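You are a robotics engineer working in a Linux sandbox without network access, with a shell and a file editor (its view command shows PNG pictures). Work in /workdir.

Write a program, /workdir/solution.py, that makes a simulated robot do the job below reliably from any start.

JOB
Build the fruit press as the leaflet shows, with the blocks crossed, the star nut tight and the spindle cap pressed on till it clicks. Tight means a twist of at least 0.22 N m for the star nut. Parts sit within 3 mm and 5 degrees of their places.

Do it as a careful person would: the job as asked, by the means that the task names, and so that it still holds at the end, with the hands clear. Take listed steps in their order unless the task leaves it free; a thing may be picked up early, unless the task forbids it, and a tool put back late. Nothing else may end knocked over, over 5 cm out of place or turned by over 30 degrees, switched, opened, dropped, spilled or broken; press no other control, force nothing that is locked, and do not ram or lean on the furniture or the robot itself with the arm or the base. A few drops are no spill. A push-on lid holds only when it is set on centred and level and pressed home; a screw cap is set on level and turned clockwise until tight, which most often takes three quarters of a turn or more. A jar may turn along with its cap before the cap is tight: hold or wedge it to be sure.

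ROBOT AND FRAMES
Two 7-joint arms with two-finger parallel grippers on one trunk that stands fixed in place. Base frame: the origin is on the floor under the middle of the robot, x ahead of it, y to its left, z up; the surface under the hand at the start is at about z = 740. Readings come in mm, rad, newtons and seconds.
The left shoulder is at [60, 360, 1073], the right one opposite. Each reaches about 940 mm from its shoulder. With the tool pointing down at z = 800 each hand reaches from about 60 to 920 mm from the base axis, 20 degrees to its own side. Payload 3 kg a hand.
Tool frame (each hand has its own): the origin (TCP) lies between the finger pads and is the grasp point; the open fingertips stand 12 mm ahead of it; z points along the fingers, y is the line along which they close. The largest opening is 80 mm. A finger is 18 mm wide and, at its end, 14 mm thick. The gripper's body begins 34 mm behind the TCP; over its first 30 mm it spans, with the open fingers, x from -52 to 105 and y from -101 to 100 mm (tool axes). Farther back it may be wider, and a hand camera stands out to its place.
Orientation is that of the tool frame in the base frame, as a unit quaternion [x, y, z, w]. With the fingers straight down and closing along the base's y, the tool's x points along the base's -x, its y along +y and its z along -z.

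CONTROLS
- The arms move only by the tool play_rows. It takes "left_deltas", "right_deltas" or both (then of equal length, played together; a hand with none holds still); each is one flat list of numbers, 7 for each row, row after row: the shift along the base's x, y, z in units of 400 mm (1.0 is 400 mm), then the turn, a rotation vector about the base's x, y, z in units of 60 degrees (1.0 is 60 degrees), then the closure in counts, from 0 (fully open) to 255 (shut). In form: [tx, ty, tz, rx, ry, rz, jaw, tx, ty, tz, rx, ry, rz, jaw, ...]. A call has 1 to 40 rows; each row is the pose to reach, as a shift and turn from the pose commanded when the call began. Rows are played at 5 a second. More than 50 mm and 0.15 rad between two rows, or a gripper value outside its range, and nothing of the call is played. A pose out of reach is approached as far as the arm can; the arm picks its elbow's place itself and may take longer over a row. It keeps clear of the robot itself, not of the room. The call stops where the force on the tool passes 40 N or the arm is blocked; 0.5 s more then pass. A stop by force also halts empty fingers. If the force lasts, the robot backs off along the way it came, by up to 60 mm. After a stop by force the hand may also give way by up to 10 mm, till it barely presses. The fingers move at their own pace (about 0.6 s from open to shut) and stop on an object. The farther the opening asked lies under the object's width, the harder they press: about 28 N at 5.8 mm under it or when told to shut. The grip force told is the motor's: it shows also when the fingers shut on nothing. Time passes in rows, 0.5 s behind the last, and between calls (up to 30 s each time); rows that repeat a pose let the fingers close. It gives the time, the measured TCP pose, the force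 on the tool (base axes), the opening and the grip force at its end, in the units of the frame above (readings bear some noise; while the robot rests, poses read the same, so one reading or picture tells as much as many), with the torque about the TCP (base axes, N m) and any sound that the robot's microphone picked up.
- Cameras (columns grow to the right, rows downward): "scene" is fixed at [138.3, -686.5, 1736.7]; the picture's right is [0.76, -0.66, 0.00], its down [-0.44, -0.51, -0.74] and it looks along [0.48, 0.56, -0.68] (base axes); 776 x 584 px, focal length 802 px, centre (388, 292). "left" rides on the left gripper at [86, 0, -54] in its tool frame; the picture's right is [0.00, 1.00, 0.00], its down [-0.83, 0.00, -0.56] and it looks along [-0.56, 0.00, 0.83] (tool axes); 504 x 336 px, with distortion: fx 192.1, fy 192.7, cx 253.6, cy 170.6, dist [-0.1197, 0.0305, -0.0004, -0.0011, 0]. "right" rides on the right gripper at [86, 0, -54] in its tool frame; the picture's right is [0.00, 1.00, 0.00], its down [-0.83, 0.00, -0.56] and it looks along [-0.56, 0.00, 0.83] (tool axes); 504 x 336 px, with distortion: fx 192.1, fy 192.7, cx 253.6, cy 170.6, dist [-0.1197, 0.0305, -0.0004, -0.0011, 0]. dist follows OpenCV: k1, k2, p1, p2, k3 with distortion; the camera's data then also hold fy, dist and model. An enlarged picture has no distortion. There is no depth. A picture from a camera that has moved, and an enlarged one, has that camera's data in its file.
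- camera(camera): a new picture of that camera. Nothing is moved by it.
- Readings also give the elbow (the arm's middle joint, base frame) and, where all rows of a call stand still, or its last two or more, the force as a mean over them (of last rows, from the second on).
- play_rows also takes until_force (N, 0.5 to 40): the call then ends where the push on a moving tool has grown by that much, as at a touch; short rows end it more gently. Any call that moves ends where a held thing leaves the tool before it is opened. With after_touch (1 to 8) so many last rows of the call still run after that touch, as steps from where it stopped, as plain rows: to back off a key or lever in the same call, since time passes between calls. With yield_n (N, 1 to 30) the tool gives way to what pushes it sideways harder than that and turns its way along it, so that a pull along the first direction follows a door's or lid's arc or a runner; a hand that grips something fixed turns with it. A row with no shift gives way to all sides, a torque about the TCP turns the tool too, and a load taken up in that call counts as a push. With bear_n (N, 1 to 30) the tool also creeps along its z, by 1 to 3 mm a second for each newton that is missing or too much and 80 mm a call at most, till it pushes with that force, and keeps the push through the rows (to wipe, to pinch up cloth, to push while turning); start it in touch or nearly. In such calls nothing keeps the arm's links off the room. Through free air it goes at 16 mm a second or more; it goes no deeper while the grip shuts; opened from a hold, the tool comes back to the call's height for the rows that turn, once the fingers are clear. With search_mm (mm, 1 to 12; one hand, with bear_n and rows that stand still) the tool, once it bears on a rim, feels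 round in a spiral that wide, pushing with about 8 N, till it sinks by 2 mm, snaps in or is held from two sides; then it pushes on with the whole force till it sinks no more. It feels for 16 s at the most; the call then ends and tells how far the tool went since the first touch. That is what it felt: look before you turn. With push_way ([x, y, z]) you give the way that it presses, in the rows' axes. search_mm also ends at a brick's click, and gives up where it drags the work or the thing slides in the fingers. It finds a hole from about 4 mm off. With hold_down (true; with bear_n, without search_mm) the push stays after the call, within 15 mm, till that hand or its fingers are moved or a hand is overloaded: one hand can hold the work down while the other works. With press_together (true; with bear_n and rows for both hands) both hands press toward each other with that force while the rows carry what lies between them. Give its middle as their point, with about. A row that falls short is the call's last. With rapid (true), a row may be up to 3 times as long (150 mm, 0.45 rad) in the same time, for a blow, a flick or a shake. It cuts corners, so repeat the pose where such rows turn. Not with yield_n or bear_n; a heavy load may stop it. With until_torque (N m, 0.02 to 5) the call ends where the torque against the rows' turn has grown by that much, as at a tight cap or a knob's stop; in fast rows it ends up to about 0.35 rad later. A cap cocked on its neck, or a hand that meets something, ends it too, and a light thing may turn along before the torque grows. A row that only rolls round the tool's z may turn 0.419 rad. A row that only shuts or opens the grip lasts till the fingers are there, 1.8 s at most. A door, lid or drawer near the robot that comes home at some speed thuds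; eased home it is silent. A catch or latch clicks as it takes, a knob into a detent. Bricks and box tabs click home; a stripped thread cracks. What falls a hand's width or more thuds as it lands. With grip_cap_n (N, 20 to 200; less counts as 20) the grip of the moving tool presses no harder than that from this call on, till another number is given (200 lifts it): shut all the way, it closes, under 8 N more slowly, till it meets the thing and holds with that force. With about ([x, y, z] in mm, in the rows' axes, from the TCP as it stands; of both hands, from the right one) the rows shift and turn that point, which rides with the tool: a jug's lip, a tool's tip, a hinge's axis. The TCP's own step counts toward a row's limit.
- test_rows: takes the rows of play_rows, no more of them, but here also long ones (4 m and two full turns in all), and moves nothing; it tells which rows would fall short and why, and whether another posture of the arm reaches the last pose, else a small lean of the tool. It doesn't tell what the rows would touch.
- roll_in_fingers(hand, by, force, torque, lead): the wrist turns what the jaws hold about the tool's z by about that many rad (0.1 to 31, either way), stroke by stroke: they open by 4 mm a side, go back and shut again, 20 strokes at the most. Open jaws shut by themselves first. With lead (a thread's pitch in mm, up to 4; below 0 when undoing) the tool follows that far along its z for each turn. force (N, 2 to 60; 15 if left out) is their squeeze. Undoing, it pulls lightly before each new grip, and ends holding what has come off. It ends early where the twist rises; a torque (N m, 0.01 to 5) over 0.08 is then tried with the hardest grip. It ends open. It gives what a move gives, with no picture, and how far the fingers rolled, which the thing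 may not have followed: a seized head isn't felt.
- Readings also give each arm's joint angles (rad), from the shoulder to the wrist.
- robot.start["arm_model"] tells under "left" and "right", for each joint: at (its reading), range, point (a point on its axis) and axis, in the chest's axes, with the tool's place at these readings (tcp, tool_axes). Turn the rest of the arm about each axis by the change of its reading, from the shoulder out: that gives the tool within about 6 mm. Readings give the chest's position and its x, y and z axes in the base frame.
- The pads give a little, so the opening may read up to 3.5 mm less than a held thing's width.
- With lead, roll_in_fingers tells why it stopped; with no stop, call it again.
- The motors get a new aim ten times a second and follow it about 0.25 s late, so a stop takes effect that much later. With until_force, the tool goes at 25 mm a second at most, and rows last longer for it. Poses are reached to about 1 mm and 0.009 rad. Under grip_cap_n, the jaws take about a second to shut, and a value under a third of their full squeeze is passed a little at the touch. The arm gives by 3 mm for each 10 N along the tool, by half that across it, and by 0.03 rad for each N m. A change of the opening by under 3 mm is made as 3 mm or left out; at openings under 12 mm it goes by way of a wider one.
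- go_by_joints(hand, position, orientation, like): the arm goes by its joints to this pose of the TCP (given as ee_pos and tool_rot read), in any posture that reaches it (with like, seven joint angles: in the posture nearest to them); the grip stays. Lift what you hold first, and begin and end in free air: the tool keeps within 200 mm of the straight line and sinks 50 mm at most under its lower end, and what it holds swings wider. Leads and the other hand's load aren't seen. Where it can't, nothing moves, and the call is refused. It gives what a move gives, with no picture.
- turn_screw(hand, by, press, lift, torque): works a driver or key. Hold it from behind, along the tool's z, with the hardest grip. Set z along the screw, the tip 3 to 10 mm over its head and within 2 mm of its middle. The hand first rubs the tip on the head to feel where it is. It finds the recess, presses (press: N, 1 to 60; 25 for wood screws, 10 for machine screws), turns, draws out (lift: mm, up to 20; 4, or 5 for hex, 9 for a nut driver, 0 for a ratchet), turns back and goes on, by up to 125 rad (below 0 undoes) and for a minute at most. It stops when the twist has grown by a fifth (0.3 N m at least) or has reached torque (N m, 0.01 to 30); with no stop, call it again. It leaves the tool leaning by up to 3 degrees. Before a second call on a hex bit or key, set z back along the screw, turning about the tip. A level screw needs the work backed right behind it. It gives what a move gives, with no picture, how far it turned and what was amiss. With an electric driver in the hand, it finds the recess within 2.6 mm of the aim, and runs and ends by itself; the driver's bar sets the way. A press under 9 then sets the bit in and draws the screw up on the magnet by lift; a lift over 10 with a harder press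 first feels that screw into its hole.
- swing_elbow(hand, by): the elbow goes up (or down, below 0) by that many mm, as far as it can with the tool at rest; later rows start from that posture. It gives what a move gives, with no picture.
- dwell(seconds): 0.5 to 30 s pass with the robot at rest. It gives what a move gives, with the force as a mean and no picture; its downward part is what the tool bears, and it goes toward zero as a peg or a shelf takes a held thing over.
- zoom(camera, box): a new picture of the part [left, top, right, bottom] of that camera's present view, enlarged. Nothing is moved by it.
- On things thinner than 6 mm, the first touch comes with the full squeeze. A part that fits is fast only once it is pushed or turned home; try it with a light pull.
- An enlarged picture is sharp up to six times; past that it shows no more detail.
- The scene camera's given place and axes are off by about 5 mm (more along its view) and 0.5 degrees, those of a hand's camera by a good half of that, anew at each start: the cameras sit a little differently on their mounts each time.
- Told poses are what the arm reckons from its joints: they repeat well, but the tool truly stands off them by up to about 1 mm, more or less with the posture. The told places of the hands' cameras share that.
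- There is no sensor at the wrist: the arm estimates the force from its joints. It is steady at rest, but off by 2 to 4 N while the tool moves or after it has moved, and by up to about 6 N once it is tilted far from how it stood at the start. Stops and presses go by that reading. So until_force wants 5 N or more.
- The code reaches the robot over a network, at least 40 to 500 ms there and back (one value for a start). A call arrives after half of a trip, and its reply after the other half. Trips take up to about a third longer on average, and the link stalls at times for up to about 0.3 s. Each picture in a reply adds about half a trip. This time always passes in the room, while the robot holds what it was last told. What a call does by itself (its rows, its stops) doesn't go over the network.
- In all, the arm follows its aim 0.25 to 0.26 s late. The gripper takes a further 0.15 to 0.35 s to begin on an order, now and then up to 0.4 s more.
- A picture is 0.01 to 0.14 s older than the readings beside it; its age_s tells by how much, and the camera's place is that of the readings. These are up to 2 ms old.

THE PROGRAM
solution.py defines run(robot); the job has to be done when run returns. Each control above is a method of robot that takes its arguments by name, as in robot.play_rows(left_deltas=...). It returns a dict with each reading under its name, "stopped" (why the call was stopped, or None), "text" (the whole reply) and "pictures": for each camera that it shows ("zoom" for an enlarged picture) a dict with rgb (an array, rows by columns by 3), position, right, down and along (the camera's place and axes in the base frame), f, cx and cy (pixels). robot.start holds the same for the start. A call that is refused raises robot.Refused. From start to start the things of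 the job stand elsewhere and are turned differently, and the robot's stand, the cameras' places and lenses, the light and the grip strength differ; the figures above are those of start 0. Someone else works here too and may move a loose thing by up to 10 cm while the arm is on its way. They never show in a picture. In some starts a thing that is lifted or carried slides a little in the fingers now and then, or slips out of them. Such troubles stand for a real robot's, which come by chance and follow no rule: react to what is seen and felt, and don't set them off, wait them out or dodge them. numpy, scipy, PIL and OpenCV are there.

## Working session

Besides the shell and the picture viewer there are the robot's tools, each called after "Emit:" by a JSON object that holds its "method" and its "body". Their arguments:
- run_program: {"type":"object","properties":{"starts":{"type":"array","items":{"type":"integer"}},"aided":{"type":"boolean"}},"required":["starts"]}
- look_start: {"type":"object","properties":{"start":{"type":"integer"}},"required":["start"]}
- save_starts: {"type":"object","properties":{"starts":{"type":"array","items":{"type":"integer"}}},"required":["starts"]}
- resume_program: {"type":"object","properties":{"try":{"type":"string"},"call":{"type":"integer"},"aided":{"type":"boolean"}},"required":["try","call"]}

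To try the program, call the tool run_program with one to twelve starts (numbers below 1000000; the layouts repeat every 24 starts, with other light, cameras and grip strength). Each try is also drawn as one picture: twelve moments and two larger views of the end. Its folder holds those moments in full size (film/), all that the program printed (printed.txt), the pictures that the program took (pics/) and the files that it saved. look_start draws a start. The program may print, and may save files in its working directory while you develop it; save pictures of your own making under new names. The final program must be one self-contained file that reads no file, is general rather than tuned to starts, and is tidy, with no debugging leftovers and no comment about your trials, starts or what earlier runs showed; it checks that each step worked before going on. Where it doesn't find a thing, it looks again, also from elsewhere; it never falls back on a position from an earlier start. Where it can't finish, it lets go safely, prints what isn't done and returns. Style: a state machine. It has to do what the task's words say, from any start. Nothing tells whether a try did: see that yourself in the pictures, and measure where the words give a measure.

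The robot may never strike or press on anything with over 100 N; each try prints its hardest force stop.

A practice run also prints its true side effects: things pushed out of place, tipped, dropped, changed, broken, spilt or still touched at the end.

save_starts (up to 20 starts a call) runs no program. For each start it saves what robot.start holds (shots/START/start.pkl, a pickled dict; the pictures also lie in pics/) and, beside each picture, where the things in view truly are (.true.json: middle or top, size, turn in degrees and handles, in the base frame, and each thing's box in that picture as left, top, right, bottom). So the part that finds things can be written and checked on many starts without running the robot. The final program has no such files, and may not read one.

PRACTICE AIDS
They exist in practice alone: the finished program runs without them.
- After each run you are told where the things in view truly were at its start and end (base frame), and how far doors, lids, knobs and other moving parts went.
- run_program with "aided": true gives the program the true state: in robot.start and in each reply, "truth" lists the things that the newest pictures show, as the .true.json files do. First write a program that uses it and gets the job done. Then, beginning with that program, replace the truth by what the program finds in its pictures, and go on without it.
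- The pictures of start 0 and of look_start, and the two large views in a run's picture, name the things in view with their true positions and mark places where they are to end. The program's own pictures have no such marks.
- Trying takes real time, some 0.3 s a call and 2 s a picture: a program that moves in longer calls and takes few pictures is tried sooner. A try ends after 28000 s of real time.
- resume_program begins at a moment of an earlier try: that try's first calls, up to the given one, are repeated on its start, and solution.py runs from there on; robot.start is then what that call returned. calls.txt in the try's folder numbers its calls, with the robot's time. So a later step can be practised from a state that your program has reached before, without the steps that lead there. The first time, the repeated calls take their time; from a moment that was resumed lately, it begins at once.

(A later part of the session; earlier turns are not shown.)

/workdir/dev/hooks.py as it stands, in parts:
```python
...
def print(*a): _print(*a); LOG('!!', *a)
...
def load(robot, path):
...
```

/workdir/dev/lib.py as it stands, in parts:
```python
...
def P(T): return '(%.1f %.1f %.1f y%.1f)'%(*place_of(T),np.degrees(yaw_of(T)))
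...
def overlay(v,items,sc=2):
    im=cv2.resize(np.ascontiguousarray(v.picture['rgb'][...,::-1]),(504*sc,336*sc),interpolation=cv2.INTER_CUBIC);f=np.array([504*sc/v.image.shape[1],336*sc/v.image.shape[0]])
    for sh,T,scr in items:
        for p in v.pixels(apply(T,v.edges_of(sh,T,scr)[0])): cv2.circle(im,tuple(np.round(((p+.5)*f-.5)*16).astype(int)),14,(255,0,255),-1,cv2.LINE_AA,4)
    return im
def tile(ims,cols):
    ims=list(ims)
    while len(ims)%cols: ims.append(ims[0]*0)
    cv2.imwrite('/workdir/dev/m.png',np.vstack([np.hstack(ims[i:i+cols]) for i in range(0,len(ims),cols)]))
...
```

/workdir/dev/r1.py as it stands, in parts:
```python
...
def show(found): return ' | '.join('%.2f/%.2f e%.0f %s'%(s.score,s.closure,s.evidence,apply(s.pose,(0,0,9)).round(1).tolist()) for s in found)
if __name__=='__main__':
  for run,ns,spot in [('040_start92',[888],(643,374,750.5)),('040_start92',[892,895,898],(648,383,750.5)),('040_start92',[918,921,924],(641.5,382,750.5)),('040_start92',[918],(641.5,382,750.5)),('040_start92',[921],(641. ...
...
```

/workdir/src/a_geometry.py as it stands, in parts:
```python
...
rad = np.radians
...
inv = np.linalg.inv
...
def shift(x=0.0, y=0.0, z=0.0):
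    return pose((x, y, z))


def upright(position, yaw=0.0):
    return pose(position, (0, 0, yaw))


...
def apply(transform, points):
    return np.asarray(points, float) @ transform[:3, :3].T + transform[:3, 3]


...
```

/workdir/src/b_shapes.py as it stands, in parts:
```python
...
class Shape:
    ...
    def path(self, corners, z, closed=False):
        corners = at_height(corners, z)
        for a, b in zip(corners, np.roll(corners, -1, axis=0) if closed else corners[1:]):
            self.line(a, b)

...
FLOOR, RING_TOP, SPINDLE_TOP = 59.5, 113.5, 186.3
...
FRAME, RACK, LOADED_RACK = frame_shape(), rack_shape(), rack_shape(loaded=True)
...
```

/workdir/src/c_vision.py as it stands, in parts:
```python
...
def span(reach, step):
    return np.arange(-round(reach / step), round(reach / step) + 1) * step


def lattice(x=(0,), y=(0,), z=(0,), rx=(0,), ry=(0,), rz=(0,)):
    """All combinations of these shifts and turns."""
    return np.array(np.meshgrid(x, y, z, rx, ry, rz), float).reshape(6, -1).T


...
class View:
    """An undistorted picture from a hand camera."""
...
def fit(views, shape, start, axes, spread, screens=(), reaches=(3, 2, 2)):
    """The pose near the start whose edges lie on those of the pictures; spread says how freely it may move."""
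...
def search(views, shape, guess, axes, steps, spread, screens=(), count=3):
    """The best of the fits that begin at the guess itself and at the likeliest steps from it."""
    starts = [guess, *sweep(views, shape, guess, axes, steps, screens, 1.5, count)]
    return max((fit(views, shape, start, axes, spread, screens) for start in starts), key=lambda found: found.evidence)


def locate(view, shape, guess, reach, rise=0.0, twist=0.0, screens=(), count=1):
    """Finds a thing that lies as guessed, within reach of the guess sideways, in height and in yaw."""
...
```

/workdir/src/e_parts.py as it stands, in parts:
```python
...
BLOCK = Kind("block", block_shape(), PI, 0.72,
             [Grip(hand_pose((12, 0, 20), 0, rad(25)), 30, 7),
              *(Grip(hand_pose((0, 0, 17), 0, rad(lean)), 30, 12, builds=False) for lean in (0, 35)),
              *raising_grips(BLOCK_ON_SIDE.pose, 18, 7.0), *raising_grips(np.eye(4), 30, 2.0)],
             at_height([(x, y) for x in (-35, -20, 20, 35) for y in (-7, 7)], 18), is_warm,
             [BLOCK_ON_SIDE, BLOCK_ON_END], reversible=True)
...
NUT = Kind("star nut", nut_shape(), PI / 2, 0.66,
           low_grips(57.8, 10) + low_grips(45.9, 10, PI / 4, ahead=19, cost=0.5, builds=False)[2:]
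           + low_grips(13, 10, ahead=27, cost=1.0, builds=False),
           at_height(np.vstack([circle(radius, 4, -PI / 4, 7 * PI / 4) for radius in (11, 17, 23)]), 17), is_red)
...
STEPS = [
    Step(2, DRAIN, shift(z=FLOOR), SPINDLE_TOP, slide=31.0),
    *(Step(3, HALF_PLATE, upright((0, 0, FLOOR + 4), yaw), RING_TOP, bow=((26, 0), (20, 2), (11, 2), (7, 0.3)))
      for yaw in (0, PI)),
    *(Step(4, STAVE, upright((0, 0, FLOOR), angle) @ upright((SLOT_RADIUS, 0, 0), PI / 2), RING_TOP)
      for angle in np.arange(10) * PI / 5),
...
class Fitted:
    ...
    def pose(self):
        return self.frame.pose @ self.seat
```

```bash
cd /workdir; d=runs/042_start119; ls $d; ls $d/pics | wc -l; ls $d/pics | tail -8; tail -5 $d/calls.txt | cut -c1-300; f=$(ls $d/pics/*.json | tail -1); cat $f | cut -c1-600; echo; cat dev/hooks.py
```

```text
calls.txt
film
film.png
pics
printed.txt
solution.py
322
819_zoom.json
819_zoom.png
821_zoom.json
821_zoom.png
823_zoom.json
823_zoom.png
826_zoom.json
826_zoom.png
769 1397.0 s go_by_joints
770 1399.2 s play_rows
771 1401.2 s play_rows
772 1403.5 s play_rows
773 1405.5 s play_rows
{"position": [694.7, 0.9, 1076.4], "right": [0.1617, -0.9868, -0.005], "down": [-0.9553, -0.1578, 0.2501], "along": [-0.2476, -0.0356, -0.9682], "f": 526.2, "cx": 260.4, "cy": 202.9, "age_s": 0.054}



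# ======== development harness ========
import pickle, sys, types, os, io, time
np.set_printoptions(suppress=True, linewidth=200, precision=2)
def P(T): return '(%.1f %.1f %.1f|%.1f %.1f %.1f)' % (*place_of(T), *np.degrees(rotvec_of(T)))
_G = globals()
def _table():
    t = {}
    for n, v in _G.items():
        if isinstance(v, type) and v.__module__ == __name__ or isinstance(v, Shape): t['g:' + n] = v
        if isinstance(v, Kind):
            t['k:' + n] = v; t['s:' + n] = v.shape
            for i, g in enumerate(v.grips + v.shifting_grips): t['p:%s:%d' % (n, i)] = g
    for i, s in enumerate(STEPS): t['t:%d' % i] = s
    t['w'] = WRENCH
    for s in State: t['e:' + s.name] = s
    return t
class Spy:
    def __init__(self, robot): self._r = robot; self.n = 0; self.start = robot.start; self.Refused = robot.Refused; self.t = 0
    def __getattr__(self, name):
        f = getattr(self._r, name)
        def call(**k):
            self.n += 1
            try: r = self.last = f(**k)
            except self.Refused as e:
                self.n -= 1; LOG('!! REFUSED', name, str(e)[:400], {a: np.round(b, 2) for a, b in k.items() if a in ('position', 'orientation')}); raise
            if 't' in r: self.t = r['t']
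            if name == 'play_rows':
                s = 'left' if 'left_deltas' in k else 'right'
                o = {a: b for a, b in k.items() if 'deltas' not in a}
                snd = r.get('sound') or r.get('sounds') or ''
                LOG('  #%d t%.0f %s rows %d %s -> %s F%s T%s w%.1f g%.0f E%s %s %s' % (self.n, self.t, s[0], len(k[s + '_deltas']) // 7, o or '', r[s + '_ee_pos'], r[s + '_contact_force'], r[s + '_ft_torque'], r[s + '_grip_width'], r[s + '_grip_force'], str(np.round(r[s + '_elbow']).astype(int)) + ' Q' + str(np.round(r[s + '_joint angles'], 1)), (r['stopped'] or '')[:70].replace('stopped in ', '').replace('the force on the tool changed by as much as was asked', 'touch'), snd))
                x = [k + ': ' + str(v) for k, v in r.items() if not k.startswith(('left', 'right', 'chest', 'stop', 'text', 'pictures', 'truth')) and k != 't']; x and LOG('    EXTRA', x)
            elif name == 'zoom': r['pictures']['zoom']['n'] = self.n
            else: LOG('  #%d' % self.n, name, {a: np.round(b, 2) if a != 'hand' else b for a, b in k.items()}, r[k.get('hand', 'left') + '_joint angles'], r[k.get('hand', 'left') + '_elbow'], r['stopped'] or '', [k + ': ' + str(v) for k, v in r.items() if not k.startswith(('left', 'right', 'chest', 'stopped', 'text', 'pictures'))])
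            return r
        return call
KEYS = set()
_log = open('log.txt', 'w', buffering=1)
def LOG(*a): _log.write(' '.join(map(str, a)) + '\n')
_print = print
def print(*a): _print(*a); LOG('!!', *a)
def dump(b, path):
    t = {id(v): k for k, v in _table().items()}; t[id(b.robot)] = 'robot'
    for a in b.arms.values(): t[id(a.lens)] = 'lens:' + a.side
    class Pk(pickle.Pickler):
        def persistent_id(self, o): return t.get(id(o))
    b.trouble = b.trouble and Trouble(str(b.trouble), getattr(b.trouble, 'suspect', None), getattr(b.trouble, 'missing', None))
    room = b.bench.room; b.bench.room = room.astype(np.float16)
    with open(path, 'wb') as f: Pk(f).dump(b)
    b.bench.room = room
def load(robot, path):
    t = _table(); t['robot'] = robot
    for s, l in pickle.load(open(os.path.dirname(path) + '/lens.pkl', 'rb')).items(): t['lens:' + s] = l
    class Up(pickle.Unpickler):
        def persistent_load(self, k): return t.get(k)
    b = Up(open(path, 'rb')).load(); b.bench.room = b.bench.room.astype(float)
    b.bench.__dict__.setdefault('vanished', [])
    for a in b.arms.values(): a.joints = np.array(a.reply[a.side + '_joint angles']); a.__dict__.setdefault('model', pickle.load(open('/workdir/shots/0/start.pkl', 'rb'))['arm_model'][a.side])
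    for x in b.bench.things(): x.__dict__.setdefault('shunned', [])
    if b.job and not hasattr(b.job, 'start'):
        j = b.job; turn = j.grasp @ inv(j.grip.tool); j.thing.pose = j.start = j.thing.pose @ turn; j.target = j.target @ turn; j.gaugings = 0; b.grasp_width = j.arm.width
        if b.held is not None: b.held = b.held @ turn
    return b
def name_of(shape): return next((v.name for v in _G.values() if isinstance(v, Kind) and v.shape is shape), 'x').split()[0]
_fit = fit
QUIET = [False]; HELD = []
_sh = Builder.has_slid
def has_slid(self, view, *a, **k):
    HELD.append(view.tool @ self.held); h = self.held
    try:
        r = _sh(self, view, *a, **k)
        if r: LOG('!! SLID?', view.picture['n'], self.job.thing.kind.name, self.job.arm.width, self.grasp_width)
        return r
    finally: HELD.clear()
Builder.has_slid = has_slid
_ga = Builder.gauge
def gauge(self):
    h = self.held; r = _ga(self); LOG('!! GAUGED', P(self.held @ inv(h)), 'step', self.job.step and STEPS.index(self.job.step)); return r
Builder.gauge = gauge
_lg = Builder.let_go
def let_go(self):
    j = self.job
    if j.step and self.held is not None: LOG('   LETGO', j.thing.kind.name, P(inv(self.bench.frame.pose @ j.target) @ j.arm.tool @ self.held), 'roll %.2f %.2f stretch %.0f' % (j.arm.roll, *j.arm.posture(j.arm.tool)[::-1]))
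    _lg(self)
Builder.let_go = let_go
def fit(views, shape, start, axes, spread, screens=(), **k):
    r = _fit(views, shape, start, axes, spread, screens, **k); self = views[0]
    n = self.picture.get('n'); key = (n, id(shape))
    if not QUIET[0] and n and (HELD or r.evidence > BEST.get(key, -1e9) + 1):
        BEST[key] = r.evidence
        LOG('    fit #%d %s %.2f/%d %s' % (n, name_of(shape), r.score, r.count, P(r.pose)), *(['d', (place_of(r.pose) - place_of(HELD[0] if HELD else start)).round(1), np.degrees(rotvec_of(inv(HELD[0] if HELD else start) @ r.pose)).round(1)] if HELD else []))
        if not hasattr(self, 'ov'): self.ov = cv2.resize(np.ascontiguousarray(self.picture['rgb'][..., ::-1]), None, fx=2, fy=2, interpolation=cv2.INTER_CUBIC)
        for p in self.pixels(apply(r.pose, self.edges_of(shape, r.pose, screens)[0])):
            cv2.circle(self.ov, tuple(np.round((2 * p + .5) * 16).astype(int)), 14, (0, 255, 0) if shape is FRAME else (255, 0, 255), -1, cv2.LINE_AA, 4)
        cv2.imwrite('ov/%04d.jpg' % n, self.ov)
    return r
BEST = {}
_ss = Builder.sight_seat
def sight_seat(self, view, part, *a):
    h = part.seat; r = _ss(self, view, part, *a); LOG('   SEAT', part.kind.name, r, P(part.seat), P(inv(h) @ part.seat)); return r
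Builder.sight_seat = sight_seat
def quiet(cls, name):
    f = getattr(cls, name)
    def g(*a, **k):
        q = QUIET[0]; QUIET[0] = True
        try: return f(*a, **k)
        finally: QUIET[0] = q
    setattr(cls, name, g)
for _n in ('find_frame', 'find_rack', 'find_parts', 'find_stray'): quiet(Bench, _n)
_look = Arm.look
def look(self, *a, **k):
    v = _look(self, *a, **k)
    pickle.dump((v.picture, self.mount, self.width), open('ov/%04d.pkl' % v.picture['n'], 'wb'))
    return v
Arm.look = look
def traced(name):
    f = getattr(Builder, name)
    def g(self):
        dump(self, 'st/%04d_%s.pkl' % (self.robot.n, name))
        j = self.job
        LOG('== %s #%d t%.0f cpu%.0f' % (name.upper(), self.robot.n, self.robot.t, time.process_time()), *((j.thing.kind.name, j.arm.side, 'grip', (j.thing.kind.grips + [j.grip]).index(j.grip), P(j.thing.pose), '->', P(j.target), 'cost %.1f' % j.cost) if j and name == 'pick' else ()))
        if STOP(self): return State.DONE
        r = f(self)
        if name == 'calibrate': LOG('   mount', [P(a.mount) for a in self.arms.values()], 'frame', P(self.bench.frame.pose))
        if name == 'examine': LOG('   examined', P(self.suspect.pose))
        if name == 'survey': LOG('   found', [(x.kind.name, np.round(place_of(x.pose)).astype(int).tolist()) for x in self.bench.things() if x.kind is not STAVE], [P(x.pose) for x in self.bench.loose[-1:]])
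        return r
    setattr(Builder, name, g)
RESUME = None
STOP = lambda b: False
#CONFIG
for _s in State:
    if hasattr(Builder, _s.name.lower()): traced(_s.name.lower())
def run(robot):
    spy = Spy(robot); os.makedirs('ov', exist_ok=True); os.makedirs('st', exist_ok=True)
    if RESUME:
        b = load(spy, RESUME); spy.n = int(os.path.basename(RESUME)[:4])
    else: b = Builder(spy)
    pickle.dump({s: a.lens for s, a in b.arms.items()}, open('st/lens.pkl', 'wb'))
    b.run()
    _print('built', len(b.bench.built), 'calls', spy.n, 't', spy.t)
```

View /workdir/runs/042_start111/film.png

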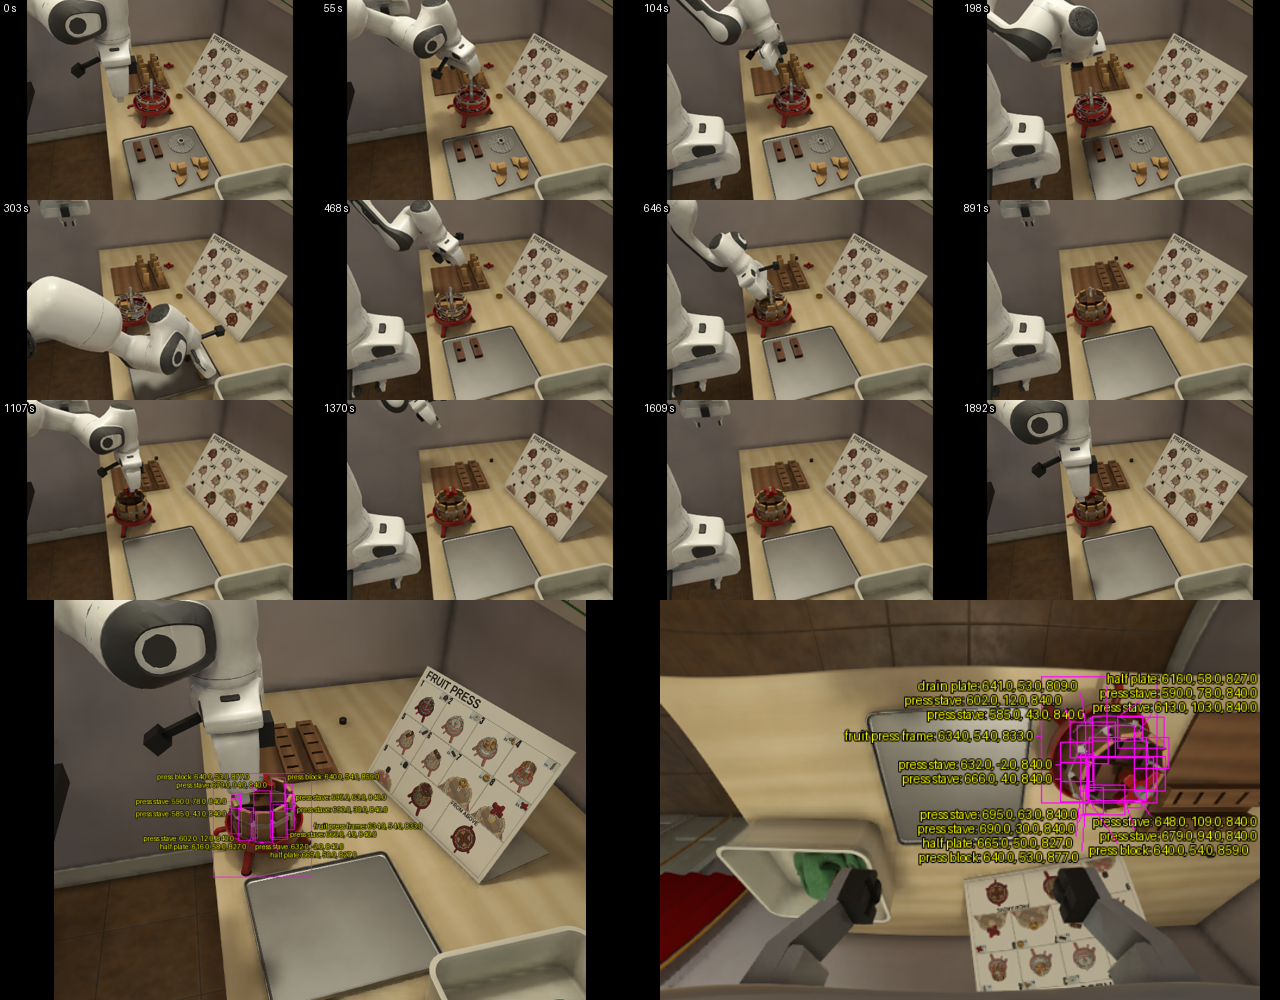

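View /workdir/runs/042_start107/film.png

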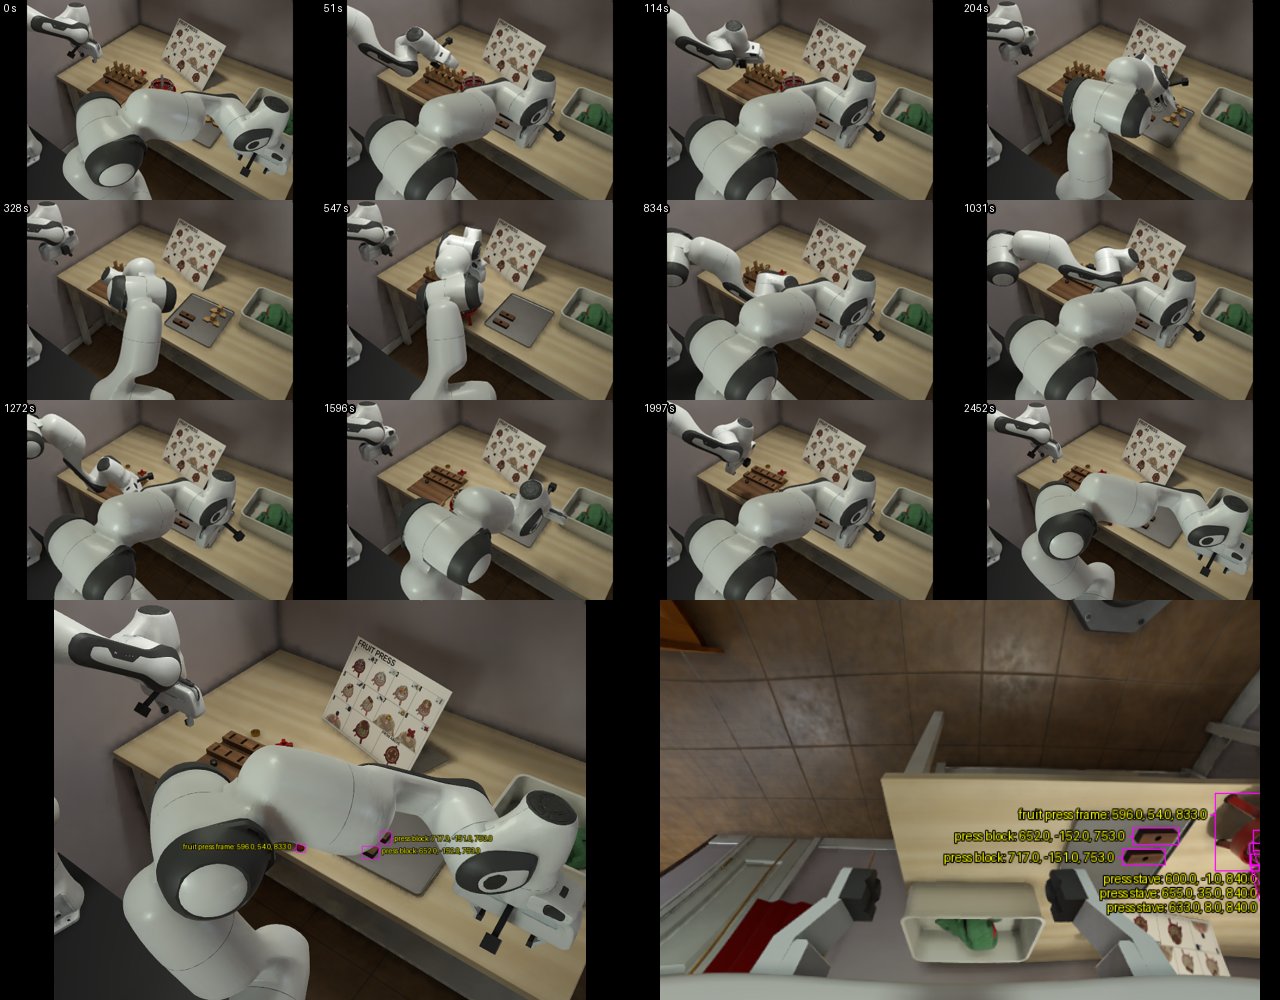

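```bash
cd /workdir; sed -n '/^class View/,/def pixels/p' src/c_vision.py | head -50; cat src/f_bench.py; ls runs/042_start119/pics/*.png | tail -62 | xargs -n1 basename | tr '\n' ' '
```

```text
class View:
    """An undistorted picture from a hand camera."""

    def __init__(self, picture, mount, width):
        told = np.eye(4)
        told[:3] = np.stack([picture[key] for key in ("right", "down", "along", "position")], axis=1)
        self.told = pose(place_of(told), rotvec_of(told))
        self.picture, self.width = picture, width
        self.tool = self.told @ inv(CAMERA_IN_TOOL)
        self.camera = self.told @ mount
        self.focal, self.centre = picture["f"], np.array([picture["cx"], picture["cy"]]) - 0.5
        self.image = cv2.GaussianBlur(np.asarray(picture["rgb"], np.float32), (0, 0), 0.6)
        self.fields = {}
        self.grain = float(np.median(norm(np.diff(self.image, axis=1), axis=2)))
        self.screens = hand_screens(self.tool, width)

    def pixels(self, points):
# ---------------------------------------------------------------------------------------------
# The bench: what stands where

TABLE, BOARD = 740.0, 750.0
FINE, COARSE = Plan((360, -720), (1060, 860), 1.0), Plan((480, -600), (1000, 640), 2.0)


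def disc(radius):
    return cv2.getStructuringElement(cv2.MORPH_ELLIPSE, (2 * round(radius) + 1,) * 2)


class Relief:
    """How high the given things reach over each spot of the table."""

    MARGINS = (0, 1, 3, 6, 12)

    def __init__(self, things):
        heights = np.full(FINE.x.shape, TABLE, np.float32)
        pieces = [apply(thing.pose, np.vstack([at_height(corners, z) for z in levels]))
                  for thing in things for corners, *levels in thing.kind.shape.pieces]
        for corners in sorted(pieces, key=lambda corners: corners[:, 2].max()):
            outline = np.round(16 * (corners[:, :2] - FINE.low) / FINE.cell)[:, ::-1].astype(np.int32)
            cv2.fillConvexPoly(heights, cv2.convexHull(outline), float(corners[:, 2].max()), shift=4)
        self.grown = {margin: cv2.dilate(heights, disc(margin)) for margin in self.MARGINS}

    def height(self, points, margin=0):
        return self.grown[margin][FINE.cells(points)]

    def overlap(self, points, margin):
        """How far the points have to rise to clear everything that is within the margin sideways."""
        return float((self.height(points, margin) - points[:, 2]).max())

    def crowding(self, points):
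        """0 for points that have room, more for tight ones and infinite for those that touch."""
        for margin, cost in ((12, 0.0), (6, 0.3), (3, 0.8), (1, 2.0), (0, 4.0)):
            if self.overlap(points, margin) < 0:
                return cost
        return np.inf


class Bench:
    """The frame, the rack, the loose parts and the ones built in."""

    def __init__(self):
        self.frame, self.rack = Thing(FRAME_KIND, None), Thing(RACK_KIND, None)
        self.loose = []
        self.built = {}                                 # step: fitted part
        self.vanished = []                              # things as they were last thought to stand
        self.tight = self.clicked = False
        self.room = np.zeros(COARSE.x.shape)            # how far bare surface extends round each spot

    @property
    def front(self):
        """How near to the robot the table is known to come."""
        return apply(self.rack.pose, RACK.bounds)[:, 0].min() - 10

    def press(self):
        return [] if self.frame.pose is None else [self.frame, *self.built.values()]

    def things(self, without=None):
        things = [*([] if without is self.frame else self.press()), self.rack, *self.loose]
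        return [thing for thing in things if thing is not without and thing.pose is not None]

    def forget(self, thing):
        if thing in self.loose:
            self.loose.remove(thing)
        self.vanished.append(Thing(thing.kind, thing.pose, examined=thing.examined))
        thing.pose = None

    def relief(self, without=None, besides=()):
        surroundings = [] if self.rack.pose is None else [Thing(SURROUNDINGS, self.rack.pose)]
        return Relief([*self.things(without), *besides, *surroundings])

    def screens(self, point, without=None, within=220.0):
        return [(thing.kind.shape, thing.pose) for thing in self.things(without)
                if norm((place_of(thing.pose) - point)[:2]) < within]

    def next_steps(self):
        """The open steps of the lowest number."""
        steps = [step for step in STEPS if step not in self.built]
        return [step for step in steps if step.number == steps[0].number]

    def lacking(self, kind):
        needed = sum(step.kind is kind and step not in self.built for step in STEPS)
        return needed - sum(thing.kind is kind for thing in self.loose)

    def note_room(self, view):
        """Marks the surface that this view from above shows without any edge."""
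        points = COARSE.points(TABLE + 4)
        flat = np.log(sample(view.image, view.pixels(points), cv2.BORDER_REPLICATE) + 25)
        slope = np.hypot(*(norm(cv2.Sobel(flat, cv2.CV_32F, *order), axis=2) for order in ((1, 0), (0, 1)))) / 8
        bare = (slope < 0.13) & view.sees(points.reshape(-1, 3), margin=4).reshape(slope.shape)
        room = COARSE.cell * cv2.distanceTransform(np.pad(bare, 1).astype(np.uint8), cv2.DIST_L2, 5)[1:-1, 1:-1]
        self.room = np.maximum(self.room, room)

    def sightings(self, kind, views, count, lie=None, least=None):
        """Where things of this kind seem to rest in that lie, the likeliest first."""
        relief, found, lie = self.relief(), [], lie or kind.lies[0]
        sketch, highest = sketch_of(kind.shape, lie.pose), BOARD + (3 if least is None else 23)
        for view in views:
            for spot in proposals(view, sketch, lie.period, TABLE + 5, count):
                support = BOARD if kind is FULL_RACK else max(relief.height(place_of(spot), 6), TABLE + 2)
                guess, screens = view.at_level(spot, support) @ lie.pose, self.screens(place_of(spot))
                if support > highest or view.sees(apply(guess, kind.shape.points), screens).mean() < 0.6:
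                    continue
                sighting = locate(view, kind.shape, guess, 4, 8, 0.08 if lie.period else 0, screens)
                if kind.tint is None or kind.tint(view.colours(apply(sighting.pose, kind.spots))):
                    sighting.pose = view.at_level(sighting.pose @ inv(lie.pose), support) @ lie.pose
                    found.append(sighting)
        return sorted((sighting for sighting in found if sighting.score >= (least or kind.least)), key=lambda s: -s.score)

    def is_yellower_than_rack(self, thing, views):
        points = apply(thing.pose, thing.kind.skin)
        top = points[points[:, 2] > points[:, 2].max() - 0.5]
        top, rack = (top + top.mean(0)) / 2, apply(self.rack.pose, RACK_SPOTS)
        ratios = [yellowness(view.colours(top)) / max(yellowness(view.colours(rack[view.sees(rack)])), 1)
                  for view in views if view.sees(top).all() and view.sees(rack).mean() > 0.3]
        return np.percentile(ratios or 0.0, 70) > 1.2

    def doubt(self, thing):
        """Grows each time that such a thing has been sought in vain as this one seems to lie."""
        return sum(0.03 if other.examined else 0.15 for other in self.vanished if other.kind is thing.kind
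                   and norm(other.middle - thing.middle) < 15 and abs(other.pose[2, 2] - thing.pose[2, 2]) < 0.5)

    def credit(self, thing, views):
        """How well the thing's whole outline shows in the best two views, less the doubt."""
        middle = thing.middle
        found = [locate(view, thing.kind.shape, thing.pose, 4, 0, 0.05, self.screens(middle))
                 for view in views if view.holds(view.pixels(middle))]
        merits = sorted((sighting.score + sighting.closure) / 2 for sighting in found
                        if sighting.count > 0.5 * max(other.count for other in found))
        return np.mean(merits[-2:] or 0.0) - self.doubt(thing)

    def is_vacant(self, thing):
        points = apply(thing.pose, thing.kind.skin)
        inner = thing.middle + 0.85 * (points - thing.middle)
        return np.mean(self.relief().height(inner) > points[:, 2].min() + 11) < 0.1

    def best_lie(self, thing, views, reach):
        """Finds a small thing near where it was thought to be, whichever way it has rolled."""
        shape, screens = thing.kind.shape, self.screens(thing.middle, without=thing)
        level = self.relief(without=thing).height(thing.middle)
        spot = (*thing.middle[:2], 0.5 + (level if level < thing.middle[2] else TABLE))
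        found = [locate(view, shape, upright(spot, yaw) @ lie.pose, reach, 1, lie.period / 16, screens, 2).pose
                 for view in views for lie in thing.kind.lies for yaw in np.arange(0, lie.period or 0.1, PI / 4)]
        return max((fit(views, shape, where, shift(*place_of(where)), (1, 1, 1, 1e-5, 1e-5, 0.05), screens) for where in found),
                   key=lambda sighting: sighting.evidence)

    def bed(self, thing):
        """Levels a low thing that seems tipped only a little, and keeps it from sinking into what it lies on."""
        up, points = thing.pose[:3, np.argmax(abs(thing.pose[2, :3]))], thing.kind.skin
        level = stepped(thing.pose, shift(*thing.middle), (0, 0, 0, *np.cross(up, (0, 0, np.sign(up[2])))))
        heights = apply(level, points)[:, 2]
        if np.ptp(heights) < 50 and norm(apply(level, points) - apply(thing.pose, points), axis=1).max() < 2.5:
            sunk = self.relief(without=thing).height(thing.middle) + 0.5 - heights.min()
            thing.pose = shift(z=np.clip(sunk, 0, 3)) @ level

    def find_frame(self, views):
        for sighting in self.sightings(FRAME_KIND, views, 2)[:1]:
            def spout_redness(where):
                spout = apply(where, SPOUT)
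                seen = [redness(view.colours(spout))[view.sees(spout, [(FRAME, where)], -8)] for view in views]
                return np.concatenate([*seen, [0.0]]).mean()
            self.frame.pose = max(FRAME_KIND.twins(sighting.pose), key=spout_redness)

    def find_rack(self, views):
        """Finds the rack with its staves still in it."""
        for sighting in self.sightings(FULL_RACK, views, 2)[:1]:
            self.rack.pose = max((sighting.pose @ upright((0, 0, 0), turn) for turn in (0, PI)),
                                 key=lambda where: sum(locate(view, RACK, where, 4).evidence for view in views))
            self.loose += [Thing(STAVE, self.rack.pose @ slot) for slot in RACK_SLOTS]

    def find_parts(self, views):
        """Finds parts that stand upright, staves apart."""
        for kind in (DRAIN, HALF_PLATE, BLOCK, NUT, WASHER, CAP):
            for sighting in self.sightings(kind, views, 6) if self.lacking(kind) else ():
                thing = Thing(kind, sighting.pose, doubtful=bool(self.vanished))
                if self.lacking(kind) and self.is_vacant(thing) and self.doubt(thing) < 0.25:
                    self.loose.append(thing)

    def find_stray(self, kind, views):
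        """Finds a part that may have fallen, toppled or come to lean on something."""
        things = [Thing(kind, sighting.pose) for lie in kind.lies for sighting in self.sightings(kind, views, 24, lie, 0.4)]
        things = [thing for thing in things if self.is_vacant(thing)]
        if kind is STAVE:
            things += [thing for slot in RACK_SLOTS for thing in [Thing(kind, self.rack.pose @ slot)]
                       if all(norm(other.middle - thing.middle) > 20 for other in self.loose)]
            relief = self.relief()
            things = [thing for thing in things if relief.height(thing.middle) <= TABLE or self.is_yellower_than_rack(thing, views)]
        credits = [self.credit(thing, views) for thing in things]
        if max(credits, default=0.0) > 0.5:
            self.loose.append(things[np.argmax(credits)])
            self.loose[-1].doubtful = True


431_zoom.png 434_zoom.png 441_zoom.png 448_zoom.png 450_zoom.png 452_zoom.png 463_zoom.png 465_zoom.png 471_zoom.png 478_zoom.png 481_zoom.png 483_zoom.png 491_zoom.png 493_zoom.png 505_zoom.png 506_zoom.png 513_zoom.png 516_zoom.png 522_zoom.png 527_zoom.png 529_zoom.png 531_zoom.png 538_zoom.png 541_zoom.png 547_zoom.png 551_zoom.png 553_zoom.png 555_zoom.png 561_zoom.png 563_zoom.png 571_zoom.png 575_zoom.png 577_zoom.png 579_zoom.png 585_zoom.png 588_zoom.png 594_zoom.png 600_zoom.png 602_zoom.png 604_zoom.png 611_zoom.png 613_zoom.png 619_zoom.png 626_zoom.png 639_zoom.png 659_zoom.png 683_zoom.png 700_zoom.png 723_zoom.png 737_zoom.png 750_zoom.png 765_zoom.png 780_zoom.png 794_zoom.png 796_zoom.png 799_zoom.png 809_zoom.png 811_zoom.png 819_zoom.png 821_zoom.png 823_zoom.png 826_zoom.png 
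```

```bash
cd /workdir/dev; cat > t1.py <<'E'
from lib import *
fs=sorted(glob.glob('/workdir/runs/%s/pics/*_zoom.png'%sys.argv[1]),key=lambda f:int(os.path.basename(f).split('_')[0]))
fs=[f for f in fs if int(sys.argv[2])<=int(os.path.basename(f).split('_')[0])<=int(sys.argv[3])][::int(sys.argv[4]) if len(sys.argv)>4 else 1]
ims=[]
for f in fs:
    im=cv2.resize(cv2.imread(f),(300,200),interpolation=cv2.INTER_AREA);cv2.putText(im,os.path.basename(f).split('_')[0],(3,18),0,.6,(0,255,0),2);ims.append(im)
tile(ims,6)
E
python t1.py 042_start119 595 830
```

```text
(no output)
```

View /workdir/dev/m.png

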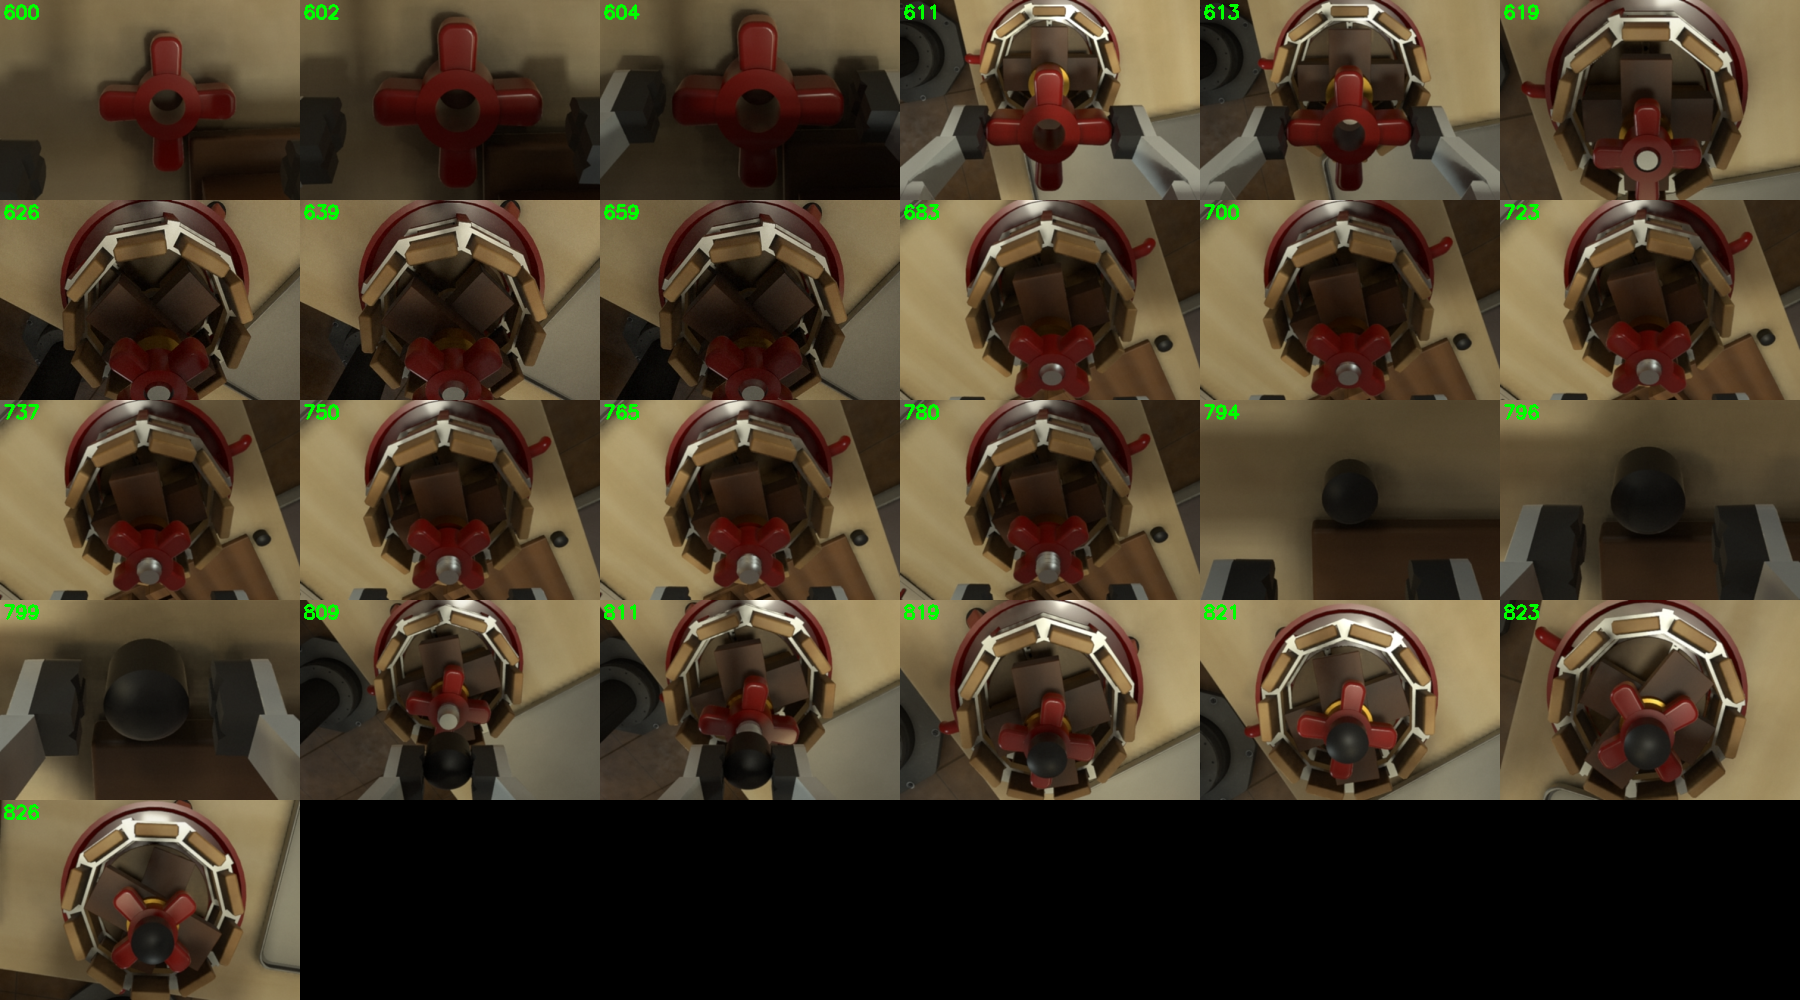

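```bash
cd /workdir/dev; export OMP_NUM_THREADS=1 OPENBLAS_NUM_THREADS=1; cat > t2.py <<'E'
from lib import *
import json
def Z(run,n,mount=np.eye(4),width=80):
    f='/workdir/runs/%s/pics/%03d_zoom'%(run,n);p=json.load(open(f+'.json'));p['rgb']=cv2.imread(f+'.png')[...,::-1].copy();return View(p,mount,width)
if __name__=='__main__':
  F=upright((647,-7.5,741),rad(-101));ims=[]
  for n in (531,538,541,547,571,585,594,619,626,639,659,683,700,723,737,750,765,780,809,819,821,823,826):
    v=Z('042_start119',n)
    s=locate(v,FRAME,F,8,6,0.05,[],4);s=fit([v],FRAME,s.pose,shift(*apply(s.pose,(0,0,RING_TOP))),(3,3,3,.02,.02,.02));out=[];it=[]
    scr=[(FRAME,s.pose)]+([(NUT.shape,s.pose@shift(z=160))] if n>600 else [])
    for st in STEPS[13:15]:
        ax=s.pose@st.seat
        r=search([v],BLOCK.shape,ax,ax,lattice(z=span(2,.5),rz=span(.3,.02)),(.5,.5,1,.003,.003,.03),scr+([(BLOCK.shape,s.pose@STEPS[14].seat)] if st is STEPS[13] and n>540 else []),2)
        out.append('%s %.2f'%(P(inv(ax)@r.pose),r.score));it.append((BLOCK.shape,r.pose,scr))
    print(n,P(s.pose),'%.2f'%s.score,out)
    if n in (547,594,619,659,683,780,809,821):ims.append(overlay(v,it[1:],1))
  tile(ims,4)
E
python t2.py; sed -n '715,745p' ../runs/042_start119/calls.txt | tr '\n' ';'
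```

```text
531 (647.0 -7.5 741.0 y-101.0) 0.00 ['(0.0 0.0 0.0 y0.0) 0.00', '(-0.0 0.0 0.0 y-0.0) 0.00']
538 (646.8 -6.1 740.7 y-100.6) 0.49 ['(-0.0 -0.0 2.4 y0.9) 0.07', '(-0.1 -0.0 -1.1 y-9.8) 0.16']
541 (647.1 -6.3 740.8 y-100.6) 0.41 ['(-1.8 -0.1 0.1 y0.3) 0.46', '(-0.2 -0.6 -2.3 y12.0) 0.13']
547 (646.1 -6.4 740.1 y-100.6) 0.62 ['(-0.0 0.1 0.7 y0.4) 0.84', '(0.4 0.4 -0.0 y0.1) 0.17']
571 (645.8 -9.6 740.4 y-100.6) 0.56 ['(0.5 -0.2 0.9 y0.4) 0.71', '(0.0 -0.5 1.2 y-0.2) 0.92']
585 (643.2 -6.7 733.2 y-100.7) 0.58 ['(0.8 0.5 0.4 y0.4) 0.67', '(-0.8 -0.2 0.6 y-0.2) 0.81']
594 (642.8 -6.7 733.4 y-100.8) 0.62 ['(0.7 0.5 0.1 y0.5) 0.61', '(-1.1 -0.1 1.1 y-0.2) 0.74']
619 (643.4 -8.0 732.6 y-100.8) 0.57 ['(0.6 0.7 0.7 y0.5) 0.69', '(-1.2 -0.4 0.4 y-0.1) 0.79']
626 (650.3 -8.2 740.2 y-100.6) 0.47 ['(0.7 0.6 0.7 y0.7) 0.62', '(-1.0 -0.1 0.6 y-0.1) 0.69']
639 (650.4 -8.4 740.2 y-100.6) 0.45 ['(0.8 0.4 -0.1 y0.3) 0.69', '(-1.1 0.0 0.8 y-0.2) 0.74']
659 (650.4 -8.5 740.1 y-100.7) 0.46 ['(0.8 0.6 1.1 y0.8) 0.72', '(-1.1 -0.1 0.7 y-0.1) 0.59']
683 (649.8 -4.4 734.4 y-100.8) 0.48 ['(0.7 -0.1 0.3 y-0.4) 0.68', '(0.7 0.1 0.1 y-9.4) 0.70']
700 (650.1 -4.1 734.5 y-100.8) 0.50 ['(0.6 -0.0 0.2 y-0.4) 0.66', '(0.3 0.3 -1.0 y-9.7) 0.43']
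723 (649.9 -4.4 734.6 y-100.8) 0.50 ['(0.4 -0.1 0.5 y-0.3) 0.72', '(0.4 0.3 -1.0 y-9.4) 0.52']
737 (650.2 -4.2 734.3 y-100.8) 0.52 ['(0.5 -0.1 0.3 y-0.4) 0.73', '(0.2 0.3 -1.4 y-9.8) 0.45']
750 (649.7 -4.0 734.4 y-100.8) 0.52 ['(0.4 -0.1 0.2 y-0.3) 0.71', '(0.3 0.1 -1.1 y-9.6) 0.55']
765 (649.4 -4.0 734.4 y-100.7) 0.51 ['(0.3 -0.0 0.3 y-0.3) 0.73', '(0.4 -0.0 -0.7 y-9.6) 0.52']
780 (649.8 -4.3 734.5 y-100.7) 0.53 ['(0.2 -0.0 0.2 y-0.4) 0.77', '(0.4 -0.1 -1.1 y-9.5) 0.50']
809 (643.1 -6.9 733.4 y-100.7) 0.61 ['(0.5 0.4 -1.0 y-0.7) 0.60', '(-0.1 0.4 0.2 y-10.0) 0.76']
819 (642.6 -7.5 732.7 y-100.7) 0.57 ['(0.4 0.6 0.3 y-0.5) 0.65', '(-0.1 0.4 0.6 y-10.0) 0.84']
821 (643.4 -6.2 732.6 y-100.7) 0.58 ['(0.5 0.6 0.4 y-0.6) 0.78', '(0.0 0.3 0.9 y-9.9) 0.80']
823 (644.3 -8.3 732.6 y-100.7) 0.56 ['(0.4 0.3 -1.3 y-0.6) 0.75', '(0.2 0.0 0.6 y-10.2) 0.73']
826 (644.1 -4.1 732.8 y-100.7) 0.53 ['(0.1 0.5 0.1 y-0.3) 0.72', '(0.3 0.4 0.7 y-10.2) 0.73']
715 1309.3 s play_rows;716 1310.3 s play_rows;717 1312.8 s play_rows;718 1315.2 s play_rows;719 1317.4 s play_rows;720 1319.6 s play_rows;721 1321.8 s play_rows;722 1321.9 s zoom;723 1323.8 s play_rows;724 1325.6 s play_rows;725 1326.6 s play_rows;726 1333.3 s play_rows;727 1334.5 s play_rows;728 1335.7 s play_rows;729 1336.9 s play_rows;730 1338.1 s play_rows;731 1339.3 s play_rows;732 1340.9 s play_rows;733 1342.5 s play_rows;734 1344.3 s play_rows;735 1345.9 s play_rows;736 1346.0 s zoom;737 1352.5 s play_rows;738 1352.7 s zoom;739 1353.8 s play_rows;740 1355.6 s play_rows;741 1355.7 s zoom;742 1356.9 s play_rows;743 1357.9 s play_rows;744 1358.9 s play_rows;745 1360.5 s play_rows;
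```

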